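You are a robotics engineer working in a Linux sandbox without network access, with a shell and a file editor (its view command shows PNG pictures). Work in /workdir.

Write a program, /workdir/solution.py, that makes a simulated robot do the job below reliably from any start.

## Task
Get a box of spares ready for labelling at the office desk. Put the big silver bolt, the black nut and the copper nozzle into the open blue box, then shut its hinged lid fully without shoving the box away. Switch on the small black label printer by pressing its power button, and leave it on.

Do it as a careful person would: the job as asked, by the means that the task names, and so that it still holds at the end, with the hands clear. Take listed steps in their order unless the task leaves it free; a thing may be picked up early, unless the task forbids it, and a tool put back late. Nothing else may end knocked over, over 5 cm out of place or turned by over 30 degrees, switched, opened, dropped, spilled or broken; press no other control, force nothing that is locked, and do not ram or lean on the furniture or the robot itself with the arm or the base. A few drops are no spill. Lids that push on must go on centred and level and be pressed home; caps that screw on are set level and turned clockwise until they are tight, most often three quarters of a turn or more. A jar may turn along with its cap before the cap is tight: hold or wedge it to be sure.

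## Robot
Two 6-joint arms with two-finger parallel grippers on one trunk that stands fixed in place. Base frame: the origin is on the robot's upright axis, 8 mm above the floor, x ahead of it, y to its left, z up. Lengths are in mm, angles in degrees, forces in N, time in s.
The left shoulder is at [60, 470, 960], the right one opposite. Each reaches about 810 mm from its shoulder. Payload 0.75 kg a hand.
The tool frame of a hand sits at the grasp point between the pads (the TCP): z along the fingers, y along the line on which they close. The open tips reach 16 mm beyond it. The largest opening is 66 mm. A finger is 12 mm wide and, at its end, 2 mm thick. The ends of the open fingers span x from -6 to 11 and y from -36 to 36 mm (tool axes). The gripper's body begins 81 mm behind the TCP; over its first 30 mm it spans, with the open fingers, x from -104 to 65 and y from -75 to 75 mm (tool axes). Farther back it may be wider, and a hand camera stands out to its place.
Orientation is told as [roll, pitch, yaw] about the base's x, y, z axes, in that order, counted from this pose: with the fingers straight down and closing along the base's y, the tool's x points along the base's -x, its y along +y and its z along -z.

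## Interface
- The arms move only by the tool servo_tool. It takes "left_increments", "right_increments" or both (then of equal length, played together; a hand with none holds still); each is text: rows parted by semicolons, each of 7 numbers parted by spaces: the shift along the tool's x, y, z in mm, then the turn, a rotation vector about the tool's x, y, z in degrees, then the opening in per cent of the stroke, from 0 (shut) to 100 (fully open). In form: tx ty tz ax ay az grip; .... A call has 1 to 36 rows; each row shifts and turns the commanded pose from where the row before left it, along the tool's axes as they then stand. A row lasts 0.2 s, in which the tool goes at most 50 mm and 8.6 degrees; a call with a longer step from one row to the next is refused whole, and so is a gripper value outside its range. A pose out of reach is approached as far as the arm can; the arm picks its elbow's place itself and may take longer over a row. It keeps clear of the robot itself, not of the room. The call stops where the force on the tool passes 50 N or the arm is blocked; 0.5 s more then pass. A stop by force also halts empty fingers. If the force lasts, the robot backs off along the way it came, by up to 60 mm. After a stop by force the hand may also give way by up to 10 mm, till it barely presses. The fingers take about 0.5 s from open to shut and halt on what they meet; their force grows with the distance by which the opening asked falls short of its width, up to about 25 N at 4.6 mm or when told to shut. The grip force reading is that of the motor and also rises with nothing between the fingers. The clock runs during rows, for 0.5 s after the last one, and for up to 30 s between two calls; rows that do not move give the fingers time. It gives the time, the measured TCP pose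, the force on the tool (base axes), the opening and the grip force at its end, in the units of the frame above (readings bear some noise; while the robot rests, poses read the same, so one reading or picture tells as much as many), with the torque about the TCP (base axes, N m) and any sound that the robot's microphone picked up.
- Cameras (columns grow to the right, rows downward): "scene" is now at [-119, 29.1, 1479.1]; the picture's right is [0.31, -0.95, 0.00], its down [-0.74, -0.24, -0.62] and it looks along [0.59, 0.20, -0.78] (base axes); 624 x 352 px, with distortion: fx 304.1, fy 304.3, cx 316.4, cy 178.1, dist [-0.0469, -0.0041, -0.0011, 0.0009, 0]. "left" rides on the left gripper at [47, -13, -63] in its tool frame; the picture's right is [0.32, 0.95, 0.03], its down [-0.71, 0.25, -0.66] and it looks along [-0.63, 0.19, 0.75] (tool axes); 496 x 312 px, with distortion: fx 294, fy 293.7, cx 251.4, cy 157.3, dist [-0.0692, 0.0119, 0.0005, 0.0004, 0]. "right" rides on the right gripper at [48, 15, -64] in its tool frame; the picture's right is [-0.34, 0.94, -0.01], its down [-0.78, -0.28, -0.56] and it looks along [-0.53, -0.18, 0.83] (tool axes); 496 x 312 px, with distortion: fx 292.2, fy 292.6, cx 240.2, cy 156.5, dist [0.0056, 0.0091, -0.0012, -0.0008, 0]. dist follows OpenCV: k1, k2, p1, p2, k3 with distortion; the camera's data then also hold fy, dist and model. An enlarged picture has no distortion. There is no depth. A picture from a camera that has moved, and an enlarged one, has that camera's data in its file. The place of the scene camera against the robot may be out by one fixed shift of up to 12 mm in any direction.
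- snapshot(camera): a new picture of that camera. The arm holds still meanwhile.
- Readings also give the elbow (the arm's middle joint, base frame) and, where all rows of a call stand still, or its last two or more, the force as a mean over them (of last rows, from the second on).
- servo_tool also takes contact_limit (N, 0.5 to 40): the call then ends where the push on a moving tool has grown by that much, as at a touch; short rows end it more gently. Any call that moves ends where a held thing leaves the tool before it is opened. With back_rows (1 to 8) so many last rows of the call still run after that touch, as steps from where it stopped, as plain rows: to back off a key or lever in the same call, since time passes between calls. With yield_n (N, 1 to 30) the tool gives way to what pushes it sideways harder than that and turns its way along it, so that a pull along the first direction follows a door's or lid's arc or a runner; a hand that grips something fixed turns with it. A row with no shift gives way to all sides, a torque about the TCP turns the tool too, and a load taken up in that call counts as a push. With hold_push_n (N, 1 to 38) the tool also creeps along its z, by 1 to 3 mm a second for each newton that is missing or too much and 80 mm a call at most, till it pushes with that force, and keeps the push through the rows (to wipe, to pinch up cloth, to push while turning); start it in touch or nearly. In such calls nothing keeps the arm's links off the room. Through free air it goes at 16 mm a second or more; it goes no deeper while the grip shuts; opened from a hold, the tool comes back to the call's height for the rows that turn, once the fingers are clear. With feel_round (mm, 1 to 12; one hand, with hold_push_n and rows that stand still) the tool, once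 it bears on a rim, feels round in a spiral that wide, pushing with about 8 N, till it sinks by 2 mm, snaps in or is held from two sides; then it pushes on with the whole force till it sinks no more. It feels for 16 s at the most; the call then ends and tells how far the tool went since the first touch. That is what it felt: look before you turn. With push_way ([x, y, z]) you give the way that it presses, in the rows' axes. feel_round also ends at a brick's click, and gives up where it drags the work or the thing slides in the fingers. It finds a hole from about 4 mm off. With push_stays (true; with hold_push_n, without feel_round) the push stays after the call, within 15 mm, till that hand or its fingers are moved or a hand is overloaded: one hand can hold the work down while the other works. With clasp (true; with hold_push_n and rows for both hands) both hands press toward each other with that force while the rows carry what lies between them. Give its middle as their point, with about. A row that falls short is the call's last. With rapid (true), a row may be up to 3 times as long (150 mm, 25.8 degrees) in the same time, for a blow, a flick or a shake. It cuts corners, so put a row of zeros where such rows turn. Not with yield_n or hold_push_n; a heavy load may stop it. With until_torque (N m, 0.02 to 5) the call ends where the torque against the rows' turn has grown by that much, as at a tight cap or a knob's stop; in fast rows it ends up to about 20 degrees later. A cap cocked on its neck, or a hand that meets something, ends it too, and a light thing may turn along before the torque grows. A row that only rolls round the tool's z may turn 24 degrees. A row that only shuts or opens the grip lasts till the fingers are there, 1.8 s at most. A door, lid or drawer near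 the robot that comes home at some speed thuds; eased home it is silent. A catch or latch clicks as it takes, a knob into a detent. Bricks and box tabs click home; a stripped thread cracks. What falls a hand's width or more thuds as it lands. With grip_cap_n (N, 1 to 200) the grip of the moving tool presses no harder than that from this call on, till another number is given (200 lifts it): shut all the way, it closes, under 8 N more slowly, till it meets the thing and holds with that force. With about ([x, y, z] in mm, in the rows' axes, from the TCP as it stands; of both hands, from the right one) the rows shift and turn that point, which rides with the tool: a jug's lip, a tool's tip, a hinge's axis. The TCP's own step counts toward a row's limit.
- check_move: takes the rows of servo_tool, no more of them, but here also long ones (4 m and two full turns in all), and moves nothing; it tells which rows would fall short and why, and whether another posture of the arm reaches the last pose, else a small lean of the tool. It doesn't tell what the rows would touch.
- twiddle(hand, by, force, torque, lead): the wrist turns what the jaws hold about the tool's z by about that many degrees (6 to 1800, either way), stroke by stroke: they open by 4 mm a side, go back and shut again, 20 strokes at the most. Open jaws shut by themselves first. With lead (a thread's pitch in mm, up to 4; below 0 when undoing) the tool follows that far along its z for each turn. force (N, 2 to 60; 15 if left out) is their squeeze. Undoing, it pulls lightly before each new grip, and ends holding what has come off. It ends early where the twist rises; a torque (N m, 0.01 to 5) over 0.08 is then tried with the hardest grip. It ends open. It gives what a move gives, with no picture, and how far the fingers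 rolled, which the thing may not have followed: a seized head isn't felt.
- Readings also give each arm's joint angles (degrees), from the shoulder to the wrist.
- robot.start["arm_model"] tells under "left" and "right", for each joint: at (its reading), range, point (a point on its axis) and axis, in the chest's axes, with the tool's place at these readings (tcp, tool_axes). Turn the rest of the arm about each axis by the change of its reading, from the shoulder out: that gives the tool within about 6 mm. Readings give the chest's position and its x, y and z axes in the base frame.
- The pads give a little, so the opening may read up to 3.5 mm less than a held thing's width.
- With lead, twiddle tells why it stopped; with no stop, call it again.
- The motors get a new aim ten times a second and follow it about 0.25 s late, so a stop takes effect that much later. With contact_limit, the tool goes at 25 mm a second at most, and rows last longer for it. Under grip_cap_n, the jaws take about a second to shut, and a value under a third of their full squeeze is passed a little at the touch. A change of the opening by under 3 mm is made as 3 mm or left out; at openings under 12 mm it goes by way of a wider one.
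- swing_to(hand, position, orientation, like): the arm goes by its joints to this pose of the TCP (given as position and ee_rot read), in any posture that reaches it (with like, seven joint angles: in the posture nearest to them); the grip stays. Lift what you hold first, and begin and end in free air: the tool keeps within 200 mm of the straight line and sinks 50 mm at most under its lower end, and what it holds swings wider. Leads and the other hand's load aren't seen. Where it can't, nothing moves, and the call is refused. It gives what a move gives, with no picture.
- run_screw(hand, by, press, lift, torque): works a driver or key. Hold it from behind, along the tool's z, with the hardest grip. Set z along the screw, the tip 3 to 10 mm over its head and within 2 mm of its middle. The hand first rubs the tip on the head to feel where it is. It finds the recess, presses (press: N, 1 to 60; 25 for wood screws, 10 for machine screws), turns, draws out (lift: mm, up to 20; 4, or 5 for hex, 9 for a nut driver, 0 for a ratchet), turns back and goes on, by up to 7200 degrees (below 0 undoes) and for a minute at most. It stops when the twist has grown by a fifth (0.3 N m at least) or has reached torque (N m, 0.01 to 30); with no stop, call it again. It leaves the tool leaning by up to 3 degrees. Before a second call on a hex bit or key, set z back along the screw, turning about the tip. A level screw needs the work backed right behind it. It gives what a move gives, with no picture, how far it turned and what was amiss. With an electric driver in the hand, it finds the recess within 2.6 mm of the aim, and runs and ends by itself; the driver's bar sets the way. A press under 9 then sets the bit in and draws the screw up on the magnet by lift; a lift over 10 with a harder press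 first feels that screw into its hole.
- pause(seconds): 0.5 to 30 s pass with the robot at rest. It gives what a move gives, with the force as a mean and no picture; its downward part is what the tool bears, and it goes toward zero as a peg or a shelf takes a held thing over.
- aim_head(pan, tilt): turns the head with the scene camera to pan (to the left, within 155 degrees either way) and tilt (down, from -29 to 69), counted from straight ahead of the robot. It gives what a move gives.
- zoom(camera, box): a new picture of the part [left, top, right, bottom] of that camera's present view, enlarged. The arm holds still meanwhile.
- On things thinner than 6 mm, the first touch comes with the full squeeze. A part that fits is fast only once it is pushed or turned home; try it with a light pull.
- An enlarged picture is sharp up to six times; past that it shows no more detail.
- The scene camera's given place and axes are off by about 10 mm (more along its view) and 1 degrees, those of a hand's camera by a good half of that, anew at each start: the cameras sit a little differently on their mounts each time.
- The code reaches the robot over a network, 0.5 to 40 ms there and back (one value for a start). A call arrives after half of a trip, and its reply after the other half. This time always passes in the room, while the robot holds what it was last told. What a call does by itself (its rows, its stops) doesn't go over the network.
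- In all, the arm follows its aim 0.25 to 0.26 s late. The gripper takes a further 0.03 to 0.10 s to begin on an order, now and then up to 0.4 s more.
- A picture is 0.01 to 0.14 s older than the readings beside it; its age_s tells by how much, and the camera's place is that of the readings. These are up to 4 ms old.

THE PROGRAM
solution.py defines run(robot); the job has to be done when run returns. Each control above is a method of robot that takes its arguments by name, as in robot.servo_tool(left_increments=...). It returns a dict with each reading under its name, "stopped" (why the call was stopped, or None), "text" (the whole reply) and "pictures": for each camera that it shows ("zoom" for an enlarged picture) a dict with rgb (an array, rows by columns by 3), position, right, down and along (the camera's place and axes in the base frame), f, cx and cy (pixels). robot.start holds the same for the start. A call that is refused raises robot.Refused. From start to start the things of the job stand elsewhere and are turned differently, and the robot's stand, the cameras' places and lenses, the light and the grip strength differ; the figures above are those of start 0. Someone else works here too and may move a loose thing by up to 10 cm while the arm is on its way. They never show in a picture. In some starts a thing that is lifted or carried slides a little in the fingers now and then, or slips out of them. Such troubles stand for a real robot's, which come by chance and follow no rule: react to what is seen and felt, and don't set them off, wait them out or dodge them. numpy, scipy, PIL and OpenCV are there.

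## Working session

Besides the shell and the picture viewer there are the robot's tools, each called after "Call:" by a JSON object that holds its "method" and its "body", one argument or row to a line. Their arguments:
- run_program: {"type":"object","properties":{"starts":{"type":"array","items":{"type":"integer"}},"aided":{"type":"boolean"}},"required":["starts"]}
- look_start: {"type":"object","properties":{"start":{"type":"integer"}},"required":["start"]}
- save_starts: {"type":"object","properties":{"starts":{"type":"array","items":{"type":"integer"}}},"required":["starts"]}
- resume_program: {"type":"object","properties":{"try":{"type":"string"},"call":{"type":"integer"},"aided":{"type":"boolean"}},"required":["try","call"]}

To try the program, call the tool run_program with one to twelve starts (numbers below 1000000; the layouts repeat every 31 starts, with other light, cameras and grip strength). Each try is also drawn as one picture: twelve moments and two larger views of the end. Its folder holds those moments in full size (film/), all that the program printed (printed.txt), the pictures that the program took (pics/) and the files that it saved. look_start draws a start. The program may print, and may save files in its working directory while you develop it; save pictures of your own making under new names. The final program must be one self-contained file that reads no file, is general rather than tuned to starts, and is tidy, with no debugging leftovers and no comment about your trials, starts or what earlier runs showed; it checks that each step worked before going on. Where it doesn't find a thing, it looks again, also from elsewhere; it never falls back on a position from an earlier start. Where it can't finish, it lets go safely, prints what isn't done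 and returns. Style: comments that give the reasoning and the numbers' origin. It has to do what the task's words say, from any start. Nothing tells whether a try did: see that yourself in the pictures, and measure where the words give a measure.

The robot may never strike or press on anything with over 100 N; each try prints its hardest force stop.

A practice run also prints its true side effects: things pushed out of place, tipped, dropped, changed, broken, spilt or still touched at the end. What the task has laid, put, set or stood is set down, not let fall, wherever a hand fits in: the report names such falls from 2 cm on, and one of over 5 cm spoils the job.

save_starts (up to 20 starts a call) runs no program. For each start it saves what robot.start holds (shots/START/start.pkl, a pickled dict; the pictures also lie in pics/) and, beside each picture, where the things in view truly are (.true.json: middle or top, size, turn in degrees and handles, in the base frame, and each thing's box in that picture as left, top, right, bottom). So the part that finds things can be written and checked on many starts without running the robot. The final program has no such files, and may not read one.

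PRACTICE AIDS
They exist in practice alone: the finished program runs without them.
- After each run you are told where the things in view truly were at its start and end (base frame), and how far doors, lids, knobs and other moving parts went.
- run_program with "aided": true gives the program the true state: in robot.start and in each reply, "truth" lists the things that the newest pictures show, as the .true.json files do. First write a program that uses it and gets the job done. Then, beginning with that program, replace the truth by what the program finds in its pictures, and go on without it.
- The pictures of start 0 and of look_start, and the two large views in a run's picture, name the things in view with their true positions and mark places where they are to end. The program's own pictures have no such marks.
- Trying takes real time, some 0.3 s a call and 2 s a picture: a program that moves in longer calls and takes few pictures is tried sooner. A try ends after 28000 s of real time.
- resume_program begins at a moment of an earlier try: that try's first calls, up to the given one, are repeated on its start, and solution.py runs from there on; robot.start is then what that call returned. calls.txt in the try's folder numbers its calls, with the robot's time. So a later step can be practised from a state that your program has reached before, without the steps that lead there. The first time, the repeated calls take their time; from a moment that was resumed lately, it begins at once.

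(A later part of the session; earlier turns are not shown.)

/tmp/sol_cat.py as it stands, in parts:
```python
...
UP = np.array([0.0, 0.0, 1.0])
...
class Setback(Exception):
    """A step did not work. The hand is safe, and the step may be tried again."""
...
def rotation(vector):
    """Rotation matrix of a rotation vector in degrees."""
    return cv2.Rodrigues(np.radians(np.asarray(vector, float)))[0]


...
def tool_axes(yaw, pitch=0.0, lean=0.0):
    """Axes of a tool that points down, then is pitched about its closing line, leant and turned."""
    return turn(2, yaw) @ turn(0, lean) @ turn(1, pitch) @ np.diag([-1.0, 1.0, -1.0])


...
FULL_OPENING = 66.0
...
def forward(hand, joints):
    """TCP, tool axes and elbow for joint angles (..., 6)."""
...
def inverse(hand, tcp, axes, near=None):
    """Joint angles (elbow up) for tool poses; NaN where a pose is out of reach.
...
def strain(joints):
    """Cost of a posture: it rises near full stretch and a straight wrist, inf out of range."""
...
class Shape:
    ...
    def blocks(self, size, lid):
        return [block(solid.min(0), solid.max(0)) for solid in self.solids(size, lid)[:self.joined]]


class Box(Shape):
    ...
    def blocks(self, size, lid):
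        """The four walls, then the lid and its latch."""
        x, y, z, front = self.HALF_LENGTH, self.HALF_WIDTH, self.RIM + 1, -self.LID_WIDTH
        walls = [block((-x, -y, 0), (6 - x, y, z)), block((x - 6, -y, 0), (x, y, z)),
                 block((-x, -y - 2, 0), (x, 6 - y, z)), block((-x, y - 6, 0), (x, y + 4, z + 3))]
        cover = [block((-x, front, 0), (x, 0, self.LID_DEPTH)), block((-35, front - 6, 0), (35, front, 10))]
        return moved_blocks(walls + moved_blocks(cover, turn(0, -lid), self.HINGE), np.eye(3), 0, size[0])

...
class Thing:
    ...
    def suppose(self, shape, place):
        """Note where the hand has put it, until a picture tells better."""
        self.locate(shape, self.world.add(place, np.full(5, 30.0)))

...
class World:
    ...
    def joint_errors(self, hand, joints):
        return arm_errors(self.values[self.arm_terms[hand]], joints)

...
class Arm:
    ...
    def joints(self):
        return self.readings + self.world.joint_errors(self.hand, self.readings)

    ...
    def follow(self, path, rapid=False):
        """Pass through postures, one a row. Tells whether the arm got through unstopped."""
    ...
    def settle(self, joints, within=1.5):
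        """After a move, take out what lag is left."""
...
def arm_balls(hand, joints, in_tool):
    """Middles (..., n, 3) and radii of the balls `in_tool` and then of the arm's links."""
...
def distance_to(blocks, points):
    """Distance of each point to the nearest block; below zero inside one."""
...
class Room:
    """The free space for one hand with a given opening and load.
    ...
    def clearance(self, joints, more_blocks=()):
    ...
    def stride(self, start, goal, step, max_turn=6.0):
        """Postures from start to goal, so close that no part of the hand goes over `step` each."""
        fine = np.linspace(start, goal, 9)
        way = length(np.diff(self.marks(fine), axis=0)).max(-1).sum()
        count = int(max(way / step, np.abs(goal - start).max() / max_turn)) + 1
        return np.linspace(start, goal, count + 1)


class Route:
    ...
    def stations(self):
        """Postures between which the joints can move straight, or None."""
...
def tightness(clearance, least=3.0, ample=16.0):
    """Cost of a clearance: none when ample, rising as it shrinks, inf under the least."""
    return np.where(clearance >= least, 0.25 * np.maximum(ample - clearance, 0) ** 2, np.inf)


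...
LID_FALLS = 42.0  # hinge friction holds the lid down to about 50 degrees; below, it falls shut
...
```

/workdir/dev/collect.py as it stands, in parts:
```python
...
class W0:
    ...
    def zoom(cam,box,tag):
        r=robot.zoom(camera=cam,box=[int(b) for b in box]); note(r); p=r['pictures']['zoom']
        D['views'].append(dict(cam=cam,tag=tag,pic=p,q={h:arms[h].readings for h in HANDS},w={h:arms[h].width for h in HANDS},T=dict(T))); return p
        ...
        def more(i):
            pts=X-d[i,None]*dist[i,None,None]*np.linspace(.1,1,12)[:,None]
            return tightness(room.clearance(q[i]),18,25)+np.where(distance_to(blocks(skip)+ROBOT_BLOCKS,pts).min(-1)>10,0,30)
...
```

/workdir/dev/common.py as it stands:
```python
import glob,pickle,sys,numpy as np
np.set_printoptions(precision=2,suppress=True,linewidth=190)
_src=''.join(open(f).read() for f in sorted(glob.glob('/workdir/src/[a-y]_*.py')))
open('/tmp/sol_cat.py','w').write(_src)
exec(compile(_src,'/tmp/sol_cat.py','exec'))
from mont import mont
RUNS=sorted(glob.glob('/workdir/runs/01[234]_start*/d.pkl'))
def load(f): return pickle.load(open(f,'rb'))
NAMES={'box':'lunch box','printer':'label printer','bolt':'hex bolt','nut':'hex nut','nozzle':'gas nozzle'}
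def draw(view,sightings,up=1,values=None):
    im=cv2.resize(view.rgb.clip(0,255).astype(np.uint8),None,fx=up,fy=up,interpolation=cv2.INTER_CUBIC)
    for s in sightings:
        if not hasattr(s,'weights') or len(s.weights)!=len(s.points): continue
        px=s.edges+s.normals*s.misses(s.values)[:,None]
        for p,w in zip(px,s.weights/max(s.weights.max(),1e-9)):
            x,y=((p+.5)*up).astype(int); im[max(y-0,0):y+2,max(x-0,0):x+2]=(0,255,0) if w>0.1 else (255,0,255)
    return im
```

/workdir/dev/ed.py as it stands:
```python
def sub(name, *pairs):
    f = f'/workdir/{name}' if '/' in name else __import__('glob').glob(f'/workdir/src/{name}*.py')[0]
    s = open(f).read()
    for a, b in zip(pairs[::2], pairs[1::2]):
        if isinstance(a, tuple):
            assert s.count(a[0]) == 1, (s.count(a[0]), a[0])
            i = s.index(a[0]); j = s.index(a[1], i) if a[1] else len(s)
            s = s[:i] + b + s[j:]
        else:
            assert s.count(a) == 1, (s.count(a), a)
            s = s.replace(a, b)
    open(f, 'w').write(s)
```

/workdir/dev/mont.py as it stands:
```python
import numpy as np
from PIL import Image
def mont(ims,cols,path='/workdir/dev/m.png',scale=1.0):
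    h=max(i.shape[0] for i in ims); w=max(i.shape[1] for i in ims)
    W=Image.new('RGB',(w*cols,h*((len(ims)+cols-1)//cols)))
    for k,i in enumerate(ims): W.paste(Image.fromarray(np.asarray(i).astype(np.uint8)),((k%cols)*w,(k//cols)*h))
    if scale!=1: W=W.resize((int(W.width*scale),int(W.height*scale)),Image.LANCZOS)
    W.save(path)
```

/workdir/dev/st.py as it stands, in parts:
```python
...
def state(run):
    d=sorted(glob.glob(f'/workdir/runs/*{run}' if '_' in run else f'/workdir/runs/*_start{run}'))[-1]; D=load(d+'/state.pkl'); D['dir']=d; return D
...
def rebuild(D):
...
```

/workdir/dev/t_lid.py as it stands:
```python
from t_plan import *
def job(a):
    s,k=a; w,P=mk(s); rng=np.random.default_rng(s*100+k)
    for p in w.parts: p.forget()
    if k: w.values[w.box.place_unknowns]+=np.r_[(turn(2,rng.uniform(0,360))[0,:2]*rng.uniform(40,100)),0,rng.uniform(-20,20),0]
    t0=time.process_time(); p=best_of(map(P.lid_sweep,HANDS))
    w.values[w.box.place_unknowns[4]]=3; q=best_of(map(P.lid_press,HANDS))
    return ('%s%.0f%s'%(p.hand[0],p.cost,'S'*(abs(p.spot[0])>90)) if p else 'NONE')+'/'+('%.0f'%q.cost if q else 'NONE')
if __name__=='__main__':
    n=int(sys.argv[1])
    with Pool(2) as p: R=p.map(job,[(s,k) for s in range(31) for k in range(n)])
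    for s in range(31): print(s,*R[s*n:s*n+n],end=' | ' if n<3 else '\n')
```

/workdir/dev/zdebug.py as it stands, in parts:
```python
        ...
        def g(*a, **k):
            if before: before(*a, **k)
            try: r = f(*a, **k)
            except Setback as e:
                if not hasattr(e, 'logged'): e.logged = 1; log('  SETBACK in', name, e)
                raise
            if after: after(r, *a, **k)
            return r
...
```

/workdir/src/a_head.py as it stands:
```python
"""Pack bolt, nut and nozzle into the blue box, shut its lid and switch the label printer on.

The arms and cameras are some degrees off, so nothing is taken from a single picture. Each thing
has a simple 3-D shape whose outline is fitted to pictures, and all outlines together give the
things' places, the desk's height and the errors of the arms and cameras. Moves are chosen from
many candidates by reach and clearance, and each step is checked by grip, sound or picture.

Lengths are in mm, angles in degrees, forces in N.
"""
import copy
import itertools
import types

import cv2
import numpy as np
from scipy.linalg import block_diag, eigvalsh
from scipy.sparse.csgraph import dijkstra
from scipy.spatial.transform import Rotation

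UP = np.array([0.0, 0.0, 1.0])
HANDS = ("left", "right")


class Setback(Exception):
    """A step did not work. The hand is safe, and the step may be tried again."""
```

View /workdir/dev/m.png

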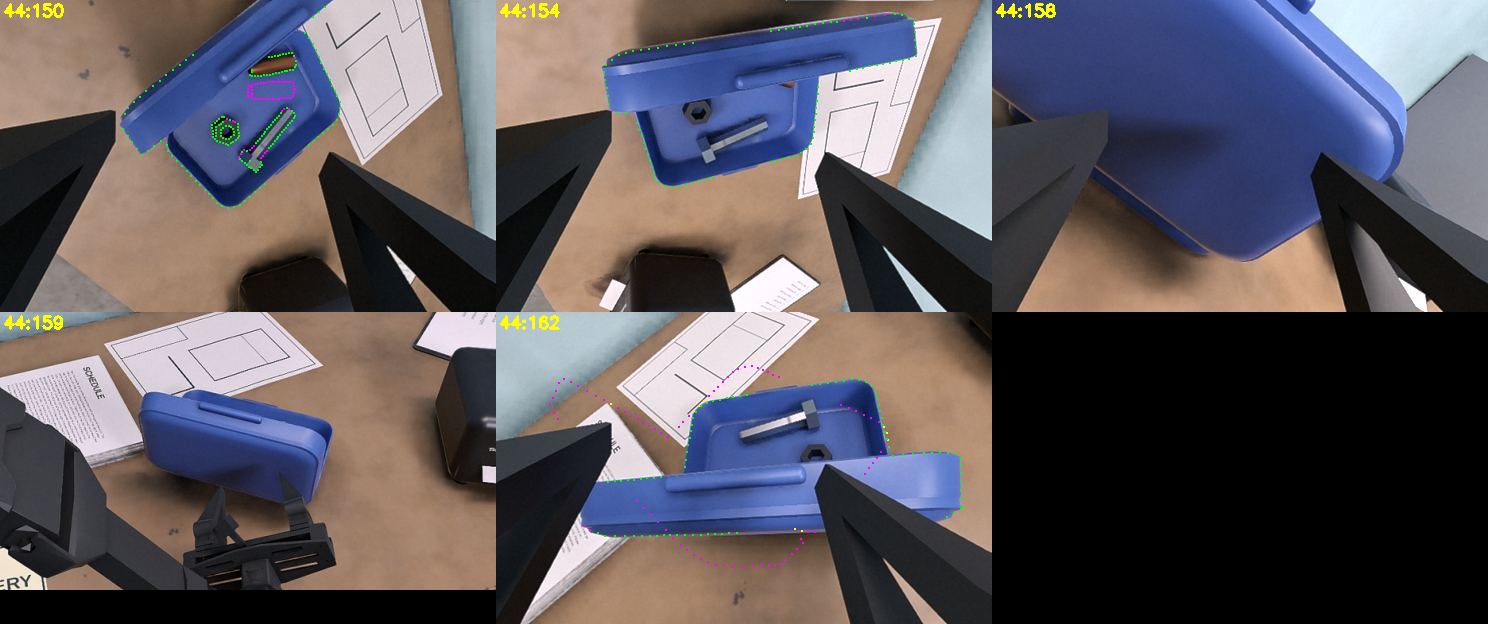

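```bash
cd /workdir/dev && cat > t_clr.py <<'E'
from st import *
D=state('028_start44'); w,view=rebuild(D); hand='left'
w.box.suppose(w.box.shape,[606,190,0,49,105.2]); print(w.box.size, w.desk)
n,k,r=D['calls'][155]; prev=D['calls'][154]
rows=np.array([[float(x) for x in row.split()] for row in k[hand+'_increments'].split(';')])
tcp=np.array(prev[1]['position']); ax=Rotation.from_euler('xyz',prev[1]['orientation'],degrees=True).as_matrix()@tool_axes(0.)
q=np.delete(prev[2][hand+'_joint angles'],2)
room=Room(hand,w.blocks(),w.desk,[],66)
for row in rows:
    tcp=tcp+ax@row[:3]; ax=ax@rotation(row[3:6]); q=inverse(hand,tcp,ax,near=q); j=q+w.joint_errors(hand,q)
    m,rad=arm_balls(hand,j,room.in_tool); g=distance_to(w.blocks(),m)-rad
    t,a,_=forward(hand,j)
    print(q.round(), 'gap %.0f'%g.min(), g.argmin(), [((t+a@[2,s*33,16]-w.box.origin)@w.box.axes).round() for s in (-1,1)])
print(r['text'][:300])
E
python t_clr.py
```

```text
[1.05 1.  ] 758.8568093046268
[ 39.  19.  73. -18.  84. -23.] gap 55 0 [array([-86., 150., 239.]), array([-28., 127., 260.])]
[ 41.  21.  75. -23.  84. -23.] gap 38 0 [array([-82., 155., 221.]), array([-26., 129., 245.])]
[ 43.  23.  77. -29.  84. -22.] gap 25 0 [array([-78., 159., 205.]), array([-26., 130., 233.])]
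[ 45.  25.  79. -34.  84. -21.] gap 19 0 [array([-74., 163., 192.]), array([-26., 130., 223.])]
[ 47.  26.  81. -39.  84. -21.] gap 15 12 [array([-71., 166., 181.]), array([-28., 129., 214.])]
[ 49.  28.  82. -45.  85. -20.] gap 10 18 [array([-68., 167., 171.]), array([-31., 126., 207.])]
[ 51.  30.  84. -50.  85. -19.] gap 4 24 [array([-67., 167., 164.]), array([-36., 123., 201.])]
[ 53.  32.  86. -55.  85. -19.] gap 4 24 [array([-67., 166., 158.]), array([-43., 118., 196.])]
[ 55.  33.  88. -61.  85. -18.] gap 2 25 [array([-69., 163., 153.]), array([-52., 112., 191.])]
[ 57.  35.  90. -66.  85. -17.] gap 4 26 [array([-73., 158., 148.]), array([-63., 105., 186.])]
[ 59.  37.  92. -71.  85. -17.] gap 7 38 [array([-79., 153., 144.]), array([-77.,  99., 181.])]
[ 61.  39.  94. -77.  85. -16.] gap 11 38 [array([-87., 147., 140.]), array([-94.,  92., 176.])]
[ 63.  40.  96. -82.  85. -15.] gap 9 0 [array([-98., 140., 136.]), array([-113.,   85.,  169.])]
[ 65.  42.  98. -87.  86. -15.] gap 5 0 [array([-111.,  133.,  131.]), array([-134.,   79.,  162.])]
[ 67.  44. 100. -93.  86. -14.] gap 15 2 [array([-127.,  127.,  126.]), array([-158.,   75.,  153.])]
[ 67.  44. 100. -93.  86. -14.] gap 15 2 [array([-127.,  127.,  126.]), array([-158.,   75.,  153.])]
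time_s: 226.5
left_position: [420.2, 142.5, 884.1]
left_ee_rot: [84.6, 67.4, -75.5]
left_contact_force: [0.8, -4.0, 3.6]
left_ft_torque: [0.05, -0.21, 0.29]
left_grip_width: 66.0
left_finger_force: 0.0
left_joint angles: [66.4, 44.3, 0.0, 99.4, -92.1, 86.0, -13.9]
left_elbow: [160.9, 239.0, 1133.0]
```

```bash
cd /workdir/dev && python - <<'E'
from st import *
D=state('028_start44'); rows=D['calls'][155][1]['left_increments']
open('/workdir/solution.py','w').write(f'''
def run(robot):
    rows={rows!r}.split(';')
    for i in range(0,16,2):
        r=robot.servo_tool(left_increments=';'.join(rows[i:i+2]))
        s=robot.zoom(camera='scene',box=[270,90,450,191]) if 2<=i<=12 else r
        t=[t for t in s['truth'] if t['name']=='lunch box']
        print(i+2,r['left_position'],[(u['centre'],u['yaw']) for u in t])
''')
E
```

```text
(no output)
```

Call:
{"method": "resume_program", "body": {
  "try": "028_start44",
  "call": 155,
  "aided": true
}}

```text
start 44: the program ran to its end; ended at 230 s after 14 calls; force stops 0; side effects: none; picture: runs/029_start44/film.png
truly, at the start (base frame, mm): hex bolt middle [411.0, 21.0, 772.0], turned 0.0 degrees; lunch box middle [612.0, 186.0, 778.0], turned 48.0 degrees; hex nut middle [301.0, 180.0, 764.0], turned 51.0 degrees; gas nozzle middle [535.0, -42.0, 786.0], turned 81.0 degrees; lunch box lid middle [525.0, 264.0, 871.0], turned to 105.0 degrees (shut 0.0, open 105.0); label printer power button middle [666.0, -179.0, 839.0], slid to -0.0 (shut 0.0, open 2.0); delivery note middle [248.0, 394.0, 756.0], its own corners [[120.0, 395.0, 756.0], [204.0, 274.0, 756.0], [376.0, 393.0, 756.0], [292.0, 515.0, 756.0]], 100% lying open
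truly, at the end (base frame, mm): hex bolt middle [639.0, 164.0, 776.0], turned 59.0 degrees; lunch box middle [612.0, 186.0, 778.0], turned 48.0 degrees; hex nut middle [576.0, 164.0, 768.0], turned 105.0 degrees; lunch box lid middle [525.0, 264.0, 871.0], turned to 105.0 degrees (shut 0.0, open 105.0); label printer power button middle [666.0, -179.0, 839.0], slid to -0.0 (shut 0.0, open 2.0); delivery note middle [248.0, 394.0, 756.0], its own corners [[120.0, 395.0, 756.0], [204.0, 274.0, 756.0], [376.0, 393.0, 756.0], [292.0, 515.0, 756.0]], 100% lying open; stack of paper middle [541.0, 505.0, 767.0], turned -137.0 degrees; label printer middle [743.0, -124.0, 820.0], turned -77.0 degrees; shop drawing middle [818.0, 307.0, 756.0], its own corners [[998.0, 285.0, 756.0], [779.0, 485.0, 756.0], [637.0, 329.0, 756.0], [857.0, 129.0, 756.0]], 100% lying open
truly, parts that move: lunch box lid turns from 0 (shut) to 105 (open) degrees: 105 at the start, 105 to 105 on the way, 105 at the end; label printer power button slides from 0 (shut) to 2 (open) mm: -0 at the start, -0 to -0 on the way, -0 at the end
2 [462.5, 224.8, 1000.8] [([612.0, 186.0, 778.0], 48.0)]
4 [460.3, 229.1, 970.4] [([612.0, 186.0, 778.0], 48.0)]
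6 [456.7, 228.4, 949.4] [([612.0, 186.0, 778.0], 48.0)]
8 [454.2, 221.7, 932.4] [([612.0, 186.0, 778.0], 48.0)]
10 [449.6, 208.6, 919.4] [([612.0, 186.0, 778.0], 48.0)]
12 [442.2, 186.9, 905.7] [([612.0, 186.0, 778.0], 48.0)]
14 [429.5, 158.5, 891.2] [([612.0, 186.0, 778.0], 48.0)]
16 [420.6, 142.2, 882.0] [([612.0, 186.0, 778.0], 48.0)]
```

```bash
cd /workdir/dev && python - <<'E'
from st import *
D=state('028_start44'); rows=D['calls'][155][1]['left_increments']
open('/workdir/solution.py','w').write(f'''
def run(robot):
    r=robot.servo_tool(left_increments={rows!r})
    s=robot.zoom(camera='scene',box=[270,90,450,191])
    print(r['left_position'],[(u['centre'],u['yaw']) for u in s['truth'] if u['name']=='lunch box'])
''')
ims=[cv2.resize(cv2.imread(f)[...,::-1],(496,280)) for f in sorted(glob.glob('/workdir/runs/029_start44/pics/*zoom.png'))[-6:]]
mont(ims,3,scale=1)
E
```

```text
(no output)
```

Call:
{"method": "resume_program", "body": {
  "try": "028_start44",
  "call": 155,
  "aided": true
}}

```text
start 44: the program ran to its end; ended at 226 s after 2 calls; force stops 0; side effects: lunch box was pushed out of place; picture: runs/030_start44/film.png
truly, at the start (base frame, mm): hex bolt middle [411.0, 21.0, 772.0], turned 0.0 degrees; lunch box middle [612.0, 186.0, 778.0], turned 48.0 degrees; hex nut middle [301.0, 180.0, 764.0], turned 51.0 degrees; gas nozzle middle [535.0, -42.0, 786.0], turned 81.0 degrees; lunch box lid middle [525.0, 264.0, 871.0], turned to 105.0 degrees (shut 0.0, open 105.0); label printer power button middle [666.0, -179.0, 839.0], slid to -0.0 (shut 0.0, open 2.0); delivery note middle [248.0, 394.0, 756.0], its own corners [[120.0, 395.0, 756.0], [204.0, 274.0, 756.0], [376.0, 393.0, 756.0], [292.0, 515.0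, 756.0]], 100% lying open
truly, at the end (base frame, mm): hex bolt middle [648.0, 188.0, 776.0], turned 95.0 degrees; lunch box middle [608.0, 186.0, 778.0], turned 87.0 degrees; hex nut middle [595.0, 147.0, 768.0], turned 144.0 degrees; gas nozzle middle [576.0, 245.0, 771.0], turned 152.0 degrees; lunch box lid middle [491.0, 192.0, 871.0], turned to 105.0 degrees (shut 0.0, open 105.0); label printer power button middle [666.0, -179.0, 839.0], slid to -0.0 (shut 0.0, open 2.0); delivery note middle [248.0, 394.0, 756.0], its own corners [[120.0, 395.0, 756.0], [204.0, 274.0, 756.0], [376.0, 393.0, 756.0], [292.0, 515.0, 756.0]], 100% lying open; stack of paper middle [541.0, 505.0, 767.0], turned -137.0 degrees; label printer middle [743.0, -124.0, 820.0], turned -77.0 degrees; shop drawing middle [818.0, 307.0, 756.0], its own corners [[998.0, 285.0, 756.0], [779.0, 485.0, 756.0], [637.0, 329.0, 756.0], [857.0, 129.0, 756.0]], 100% lying open
truly, parts that move: lunch box lid turns from 0 (shut) to 105 (open) degrees: 105 at the start, 105 to 105 on the way, 105 at the end; label printer power button slides from 0 (shut) to 2 (open) mm: -0 at the start, -0 to -0 on the way, -0 at the end
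[420.3, 142.6, 884.3] [([608.0, 186.0, 778.0], 87.0)]
```

View /workdir/dev/m.png

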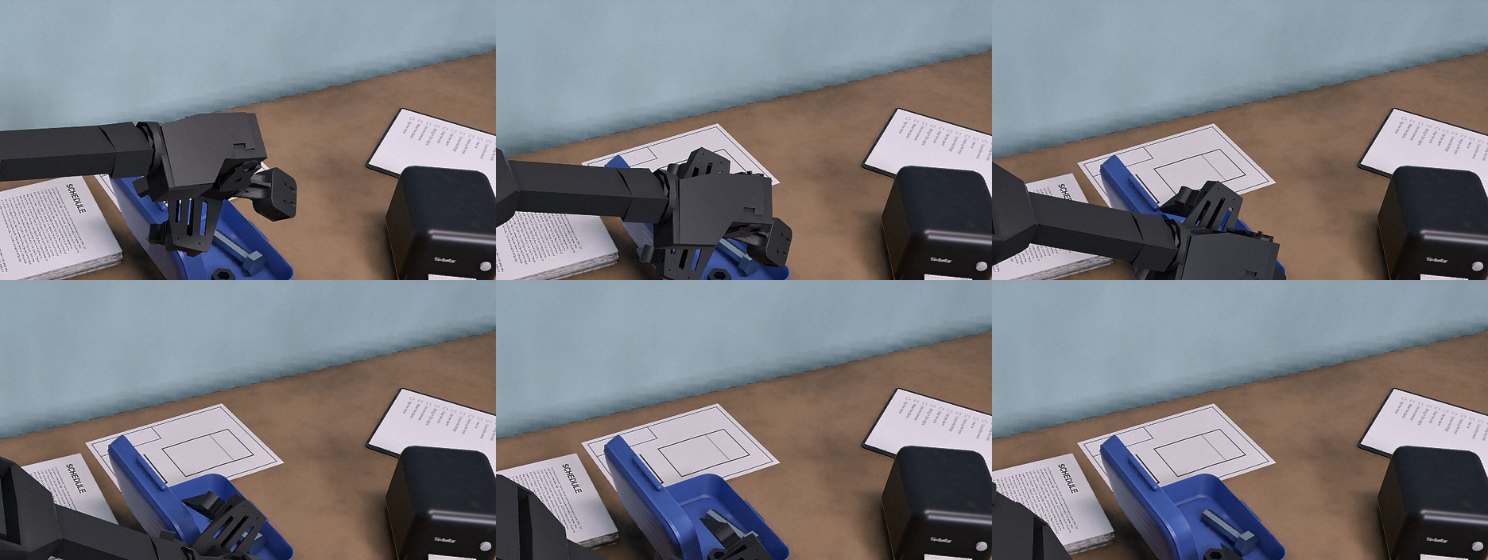

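```bash
cd /workdir/dev && python - <<'E'
from ed import sub
sub('g_','''        return np.linspace(start, goal, count + 1)

''','''        return np.linspace(start, goal, count + 1)

    def paced(self, stations):
        """The way through the stations as one posture a row, slower where it passes near things.

        The joints trail unequally: at full pace the hand strays from its line by 10 mm and more.
        """
        path = []
        for start, goal in zip(stations, stations[1:]):
            way = self.stride(start, goal, 30)
            gaps = self.clearance(way)
            for k, gap in enumerate(np.minimum(gaps[:-1], gaps[1:])):
                rows = 1 + (gap < 35) + (gap < 20)
                path += list(np.linspace(way[k], way[k + 1], rows + 1)[1:])
            path.append(goal)  # once more, so that the trailing arm does not cut the corner
        return path

''',
'''        need = np.minimum(self.end_gaps - 2 + 0.1 * np.maximum(away - 30, 0), self.margin).min(-1)''',
'''        need = self.end_gaps - 2 + self.margin * np.maximum(away - 30, 0) / 160
        need = np.minimum(need.min(-1), self.margin)''',
'for self.margin in (18, 13, 8):','for self.margin in (30, 18, 10):')
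sub('i_',('        # Each station comes twice','            raise Setback(f"the {hand} arm was stopped'),
'''        if not (arm.follow(room.paced(stations)) and arm.settle(joints)):
''')
sub('h_','''        leave = UP if inward[0, 2] else -inward[0]
        tcps = np.concatenate([tcps[:1] - 40 * inward[0], tcps, tcps[-1:] + 40 * leave])
''','''        leave = 40 * UP if inward[0, 2] else -75 * inward[0]
        tcps = np.concatenate([tcps[:1] - 45 * inward[0], tcps, tcps[-1:] + leave])
''',
'''        costs = (strain(joints).max(0) + 60 * (1 - squareness[keep]) + 0.001 * spot[0] ** 2
''','''        twisting = 20 * (spot[0] / 100) ** 4  # a pull far off the middle may turn the box
        costs = (strain(joints).max(0) + 60 * (1 - squareness[keep]) + twisting
''',
'''                                      for k in (0, 1, 4, 8, 12, 13)], axis=0)
            return tightness(gaps, 4, 14)
''','''                                      for k in (1, 4, 8, 12)], axis=0)
            # Both fingers have to be clear before and after, or the falling lid lands on one.
            room = self.room(hand, FULL_OPENING, but=[box])
            ends = [room.clearance(joints[k, batch], box.blocks(angle))
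                    for k, angle in ((0, angles[0]), (-1, LID_FALLS), (-1, 30), (-1, 15), (-1, 0))]
            return tightness(gaps, 4, 14) + tightness(np.min(ends, axis=0), 10, 16)
''')
E
python t_lid.py 1; echo; cat t_route.py | head -30
```

```text
0 l8/4 | 1 l8/1 | 2 l12/1 | 3 l20/3 | 4 r8/1 | 5 l8/1 | 6 l8/1 | 7 l11/2 | 8 l27/2 | 9 l9/1 | 10 r34/1 | 11 l17/6 | 12 r29/6 | 13 l40/10 | 14 l13/5 | 15 l12/2 | 16 l9/1 | 17 r17/7 | 18 l11/1 | 19 l20/1 | 20 l12/5 | 21 l17/1 | 22 l8/2 | 23 r19/1 | 24 l18/7 | 25 l14/1 | 26 l9/1 | 27 l47S/3 | 28 l13/2 | 29 r30/2 | 30 r36S/1 | 
from t_plan import *
def problems(s):
    w,P=mk(s); out=[]
    def add(tag,hand,a,b,opening,load=None):
        lowest=min(forward(hand,a)[0][2],forward(hand,b)[0][2])
        out.append((f'{s} {tag}',hand,w.blocks(),w.desk,list(w.sites),opening,load,np.clip(lowest-55,w.desk,w.desk+60),a,b))
    park=np.array([-90,-12,95,0,95,0.])
    for part in w.parts:
        if not part.found: continue
        g=P.transfer(nearer_hands(w.box.origin),part,P.in_box(part))
        if not g: part.place_unknowns=None; continue
        add(part.name+' go',g.hand,park,g.hover,P.opening(part))
        part.forget()
        add(part.name+' carry',g.hand,g.hover,g.release.hover,part.shape.width,g.load)
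        part.suppose(g.release.shape,g.release.place)
    p=best_of(map(P.lid_sweep,HANDS)); add('lid',p.hand,park,p.path[0],66)
    w.values[w.box.place_unknowns[LID]]=2
    if w.printer.found:
        p=best_of(map(P.button_press,HANDS))
        if p: add('btn',p.hand,park,p.hover,0)
    return out
def solve(pr):
    tag,hand,blocks,desk,sites,opening,load,floor,a,b=pr
    room=Room(hand,blocks,desk,sites,opening,load,floor); res=[]
    for seed in range(3):
        t0=time.process_time(); r=Route(room,a,b,np.random.default_rng(seed)).stations(); t=time.process_time()-t0
        if r is None: res.append((t,np.nan,np.nan,np.nan)); continue
        path=np.vstack([room.stride(x,y,8) for x,y in zip(r,r[1:])]); p=forward(hand,path)[0]
        res.append((t,p[:,2].max()-desk,length(np.diff(p,axis=0)).sum(),room.clearance(path).min()-min(room.clearance(np.array([a,b])).min(),18)))
    return tag,np.array(res)
```

```bash
cd /workdir/dev && sed -i 's/P.opening(part)/g.opening/; s/for seed in range(3)/for seed in range(1)/' t_route.py && sed -n 31,50p t_route.py && time timeout 570 python t_route.py | tail -14 | cut -c1-200
cd ..; grep -E "last_look  printer|tapped|reach True" runs/028_start29/log.txt | tail -6 | cut -c1-120; cd dev; python - <<'E'
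from st import *
D=state('028_start29')
for i,(n,k,r) in enumerate(D['calls']):
    if k.get('rapid'): print(i+1,k)
E
```

```text
if __name__=='__main__':
    with Pool(2) as p:
        if not os.path.exists('/tmp/routes.pkl'): pickle.dump(sum(p.map(problems,range(31),1),[]),open('/tmp/routes.pkl','wb'))
        R=p.map(solve,load('/tmp/routes.pkl'),1)
    for tag,r in R:
        if np.isnan(r).any() or r[:,0].max()>2 or ('carry' in tag and r[:,1].max()>200): print(tag,r.T.round(1).tolist())
    A=np.array([r for t,r in R]); C=np.array([r for t,r in R if 'carry' in t])
    print(len(R),'fails',np.isnan(A[...,1]).sum(),'mean',np.nanmean(A,(0,1)),'carry',np.nanmean(C,(0,1)))
9 nozzle go [[2.4], [359.5], [1034.1], [0.7]]
12 bolt carry [[1.0], [216.8], [518.5], [7.5]]
12 nozzle carry [[0.9], [279.3], [470.3], [0.0]]
15 nut carry [[2.2], [231.2], [497.1], [4.4]]
16 bolt carry [[1.5], [238.5], [459.0], [11.2]]
16 nozzle go [[2.0], [352.5], [1005.1], [9.0]]
16 nozzle carry [[1.2], [248.7], [462.7], [0.0]]
18 nut carry [[2.3], [179.7], [624.7], [0.0]]
24 lid [[2.3], [354.5], [946.2], [8.5]]
26 bolt carry [[1.0], [279.8], [525.3], [12.4]]
26 nozzle carry [[0.9], [304.2], [496.2], [-1.6]]
27 lid [[2.8], [362.5], [982.8], [0.0]]
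30 lid [[2.8], [361.5], [1071.3], [-1.5]]
244 fails 0 mean [  0.84 268.23 597.72   6.61] carry [  0.67 130.61 292.44   5.91]
246   377 last_look  printer MB 195
249   380     reach True [ 616.8 -204.3  846.8] off [ 0.6 -0.8  0.4] F [-1.4 -0.6 -7.5]
251   382     tapped 15
263   398 last_look  printer MB 195
264   399     reach True [ 628.9 -209.7  847.3] off [ 0.8  0.7 -0. ] F [-12.3  -7.9   6.9]
266   402     tapped 20
250 {'right_increments': '36.402 -25.927 38.756 0.960 2.235 -1.387 0.000;0.000 0.000 0.000 0.000 0.000 0.000 0.000;0.000 0.000 0.000 0.000 0.000 0.000 0.000;-30.233 23.636 -44.015 -0.907 -1.535 1.462 0.000', 'rapid': True}
265 {'right_increments': '15.970 -10.447 45.552 0.128 -0.213 -0.185 0.000;0.000 0.000 0.000 0.000 0.000 0.000 0.000;0.000 0.000 0.000 0.000 0.000 0.000 0.000;-35.157 22.952 -49.425 -0.869 -1.488 1.504 0.000', 'rapid': True}
real	1m44.562s
user	3m24.962s
sys	0m0.200s
```

```bash
cd /workdir && cat src/a_head.py src/b_kin.py > solution.py && cat >> solution.py <<'E'
def run(robot):
    np.set_printoptions(precision=1, suppress=True)
    u=np.array([15.97,-10.447,45.552,.128,-.213,-.185])/50
    flip=np.array([-35.157,22.952,-49.425,-.869,-1.488,1.504])+50*u
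    def play(rows,**k): return robot.servo_tool(right_increments=';'.join(' '.join('%.3f'%v for v in (*r,0)) for r in rows),**k)
    def button():
        s=robot.zoom(camera='right',box=[0,0,496,312]); return np.array([t['centre'] for t in s['truth'] if 'button' in t['name']][0])
    b=button()
    for depth in (14,18,22,26,30,34):
        r=play([u*(30+depth),-u*(30+depth)+flip],rapid=True); b2=button()
        print(depth,r.get('heard'),r['stopped'],b2-b)
        if r['stopped']: break
        ax=forward('right',np.delete(r['right_joint angles'],2))[1]
        play([-8*u,-flip,8*u+np.r_[(b2-b)@ax,0,0,0]]); b=b2
E
```

```text
(no output)
```

Call:
{"method": "resume_program", "body": {
  "try": "028_start29",
  "call": 264,
  "aided": true
}}

```text
start 29: the program ran to its end; ended at 412 s after 19 calls; force stops 0; side effects: labeller was pushed out of place; picture: runs/031_start29/film.png
truly, at the start (base frame, mm): hex bolt middle [340.0, 44.0, 764.0], turned 166.0 degrees; lunch box middle [558.0, 147.0, 769.0], turned -153.0 degrees; hex nut middle [325.0, 141.0, 756.0], turned -147.0 degrees; gas nozzle middle [493.0, -16.0, 776.0], turned 98.0 degrees; lunch box lid middle [608.0, 46.0, 859.0], turned to 105.0 degrees (shut 0.0, open 105.0); label printer power button middle [663.0, -201.0, 830.0], slid to -0.0 (shut 0.0, open 2.0); delivery note middle [285.0, 304.0, 748.0], its own corners [[156.0, 303.0, 747.0], [242.0, 183.0, 747.0], [413.0, 305.0, 747.0], [327.0, 425.0, 747.0]], 100% lying open; stack of paper middle [493.0, 506.0, 759.0], turned -136.0 degrees
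truly, at the end (base frame, mm): lunch box middle [558.0, 146.0, 769.0], turned -153.0 degrees; lunch box lid middle [556.0, 149.0, 815.0], turned to -0.0 degrees (shut 0.0, open 105.0); label printer power button middle [738.0, -208.0, 830.0], slid to -0.0 (shut 0.0, open 2.0); label printer middle [806.0, -143.0, 812.0], turned -68.0 degrees; clipboard middle [1114.0, -331.0, 756.0], turned 179.0 degrees
truly, parts that move: lunch box lid turns from 0 (shut) to 105 (open) degrees: 105 at the start, -0 to 105 on the way, -0 at the end; label printer power button slides from 0 (shut) to 2 (open) mm: -0 at the start, -0 to -0 on the way, -0 at the end
14 None None [0. 0. 0.]
18 click None [ 2. -1.  0.]
22 None None [9. 0. 0.]
26 None None [16.  1.  0.]
30 None None [25. -3.  0.]
34 None None [11. -1.  0.]
```

```bash
cd /workdir/dev && python - <<'E'
from common import *
ims=[cv2.imread(f)[...,::-1] for f in sorted(glob.glob('/workdir/runs/031_start29/pics/*zoom.png'))[-7:-1]]
mont(ims,3,scale=1)
E
```

```text
(no output)
```

View /workdir/dev/m.png

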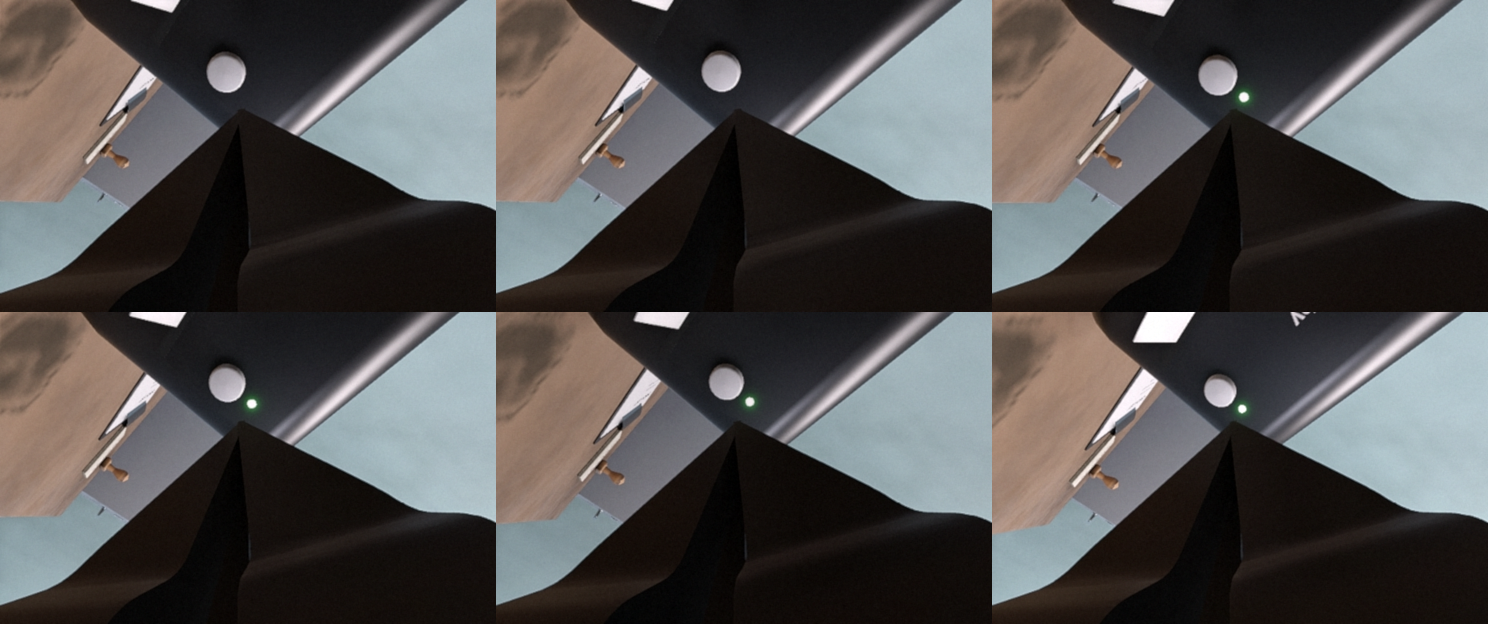

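```bash
cd /workdir && sed -i 's/for depth in (14,18,22,26,30,34)/for depth in (22,18,19,18)/' solution.py; cd dev; python - <<'E'
from st import *
for s in ('027_start8','028_start44'):
  D=state(s)
  for i,(n,k,r) in enumerate(D['calls']):
    if k.get('rapid'): print(i+1,k)
E
```

```text
229 {'left_increments': '16.458 3.280 38.864 0.326 0.494 0.035 0.000;0.000 0.000 0.000 0.000 0.000 0.000 0.000;0.000 0.000 0.000 0.000 0.000 0.000 0.000;-28.652 -14.520 -42.826 0.662 -1.221 -0.983 0.000', 'rapid': True}
246 {'left_increments': '14.664 5.928 42.873 0.122 -0.030 -0.125 0.000;0.000 0.000 0.000 0.000 0.000 0.000 0.000;0.000 0.000 0.000 0.000 0.000 0.000 0.000;-30.981 -16.072 -47.128 0.493 -1.626 -1.524 0.000', 'rapid': True}
234 {'right_increments': '10.777 -12.356 41.694 0.084 -0.126 -0.315 0.000;0.000 0.000 0.000 0.000 0.000 0.000 0.000;0.000 0.000 0.000 0.000 0.000 0.000 0.000;-30.927 26.016 -44.514 -1.333 -2.107 0.742 0.000', 'rapid': True}
```

Call:
{"method": "resume_program", "body": {
  "try": "028_start29",
  "call": 264,
  "aided": true
}}

```text
start 29: the program ran to its end; ended at 408 s after 13 calls; force stops 0; side effects: none; picture: runs/032_start29/film.png
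truly, at the start (base frame, mm): hex bolt middle [340.0, 44.0, 764.0], turned 166.0 degrees; lunch box middle [558.0, 147.0, 769.0], turned -153.0 degrees; hex nut middle [325.0, 141.0, 756.0], turned -147.0 degrees; gas nozzle middle [493.0, -16.0, 776.0], turned 98.0 degrees; lunch box lid middle [608.0, 46.0, 859.0], turned to 105.0 degrees (shut 0.0, open 105.0); label printer power button middle [663.0, -201.0, 830.0], slid to -0.0 (shut 0.0, open 2.0); delivery note middle [285.0, 304.0, 748.0], its own corners [[156.0, 303.0, 747.0], [242.0, 183.0, 747.0], [413.0, 305.0, 747.0], [327.0, 425.0, 747.0]], 100% lying open; stack of paper middle [493.0, 506.0, 759.0], turned -136.0 degrees
truly, at the end (base frame, mm): lunch box middle [558.0, 146.0, 769.0], turned -153.0 degrees; lunch box lid middle [556.0, 149.0, 815.0], turned to -0.0 degrees (shut 0.0, open 105.0); label printer power button middle [697.0, -205.0, 830.0], slid to -0.0 (shut 0.0, open 2.0); label printer middle [775.0, -152.0, 812.0], turned -78.0 degrees
truly, parts that move: lunch box lid turns from 0 (shut) to 105 (open) degrees: 105 at the start, -0 to 105 on the way, -0 at the end; label printer power button slides from 0 (shut) to 2 (open) mm: -0 at the start, -0 to -0 on the way, -0 at the end
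22 None None [8. 0. 0.]
18 None None [ 1. -1.  0.]
19 None None [2. 0. 0.]
18 click None [11.  0.  0.]
```

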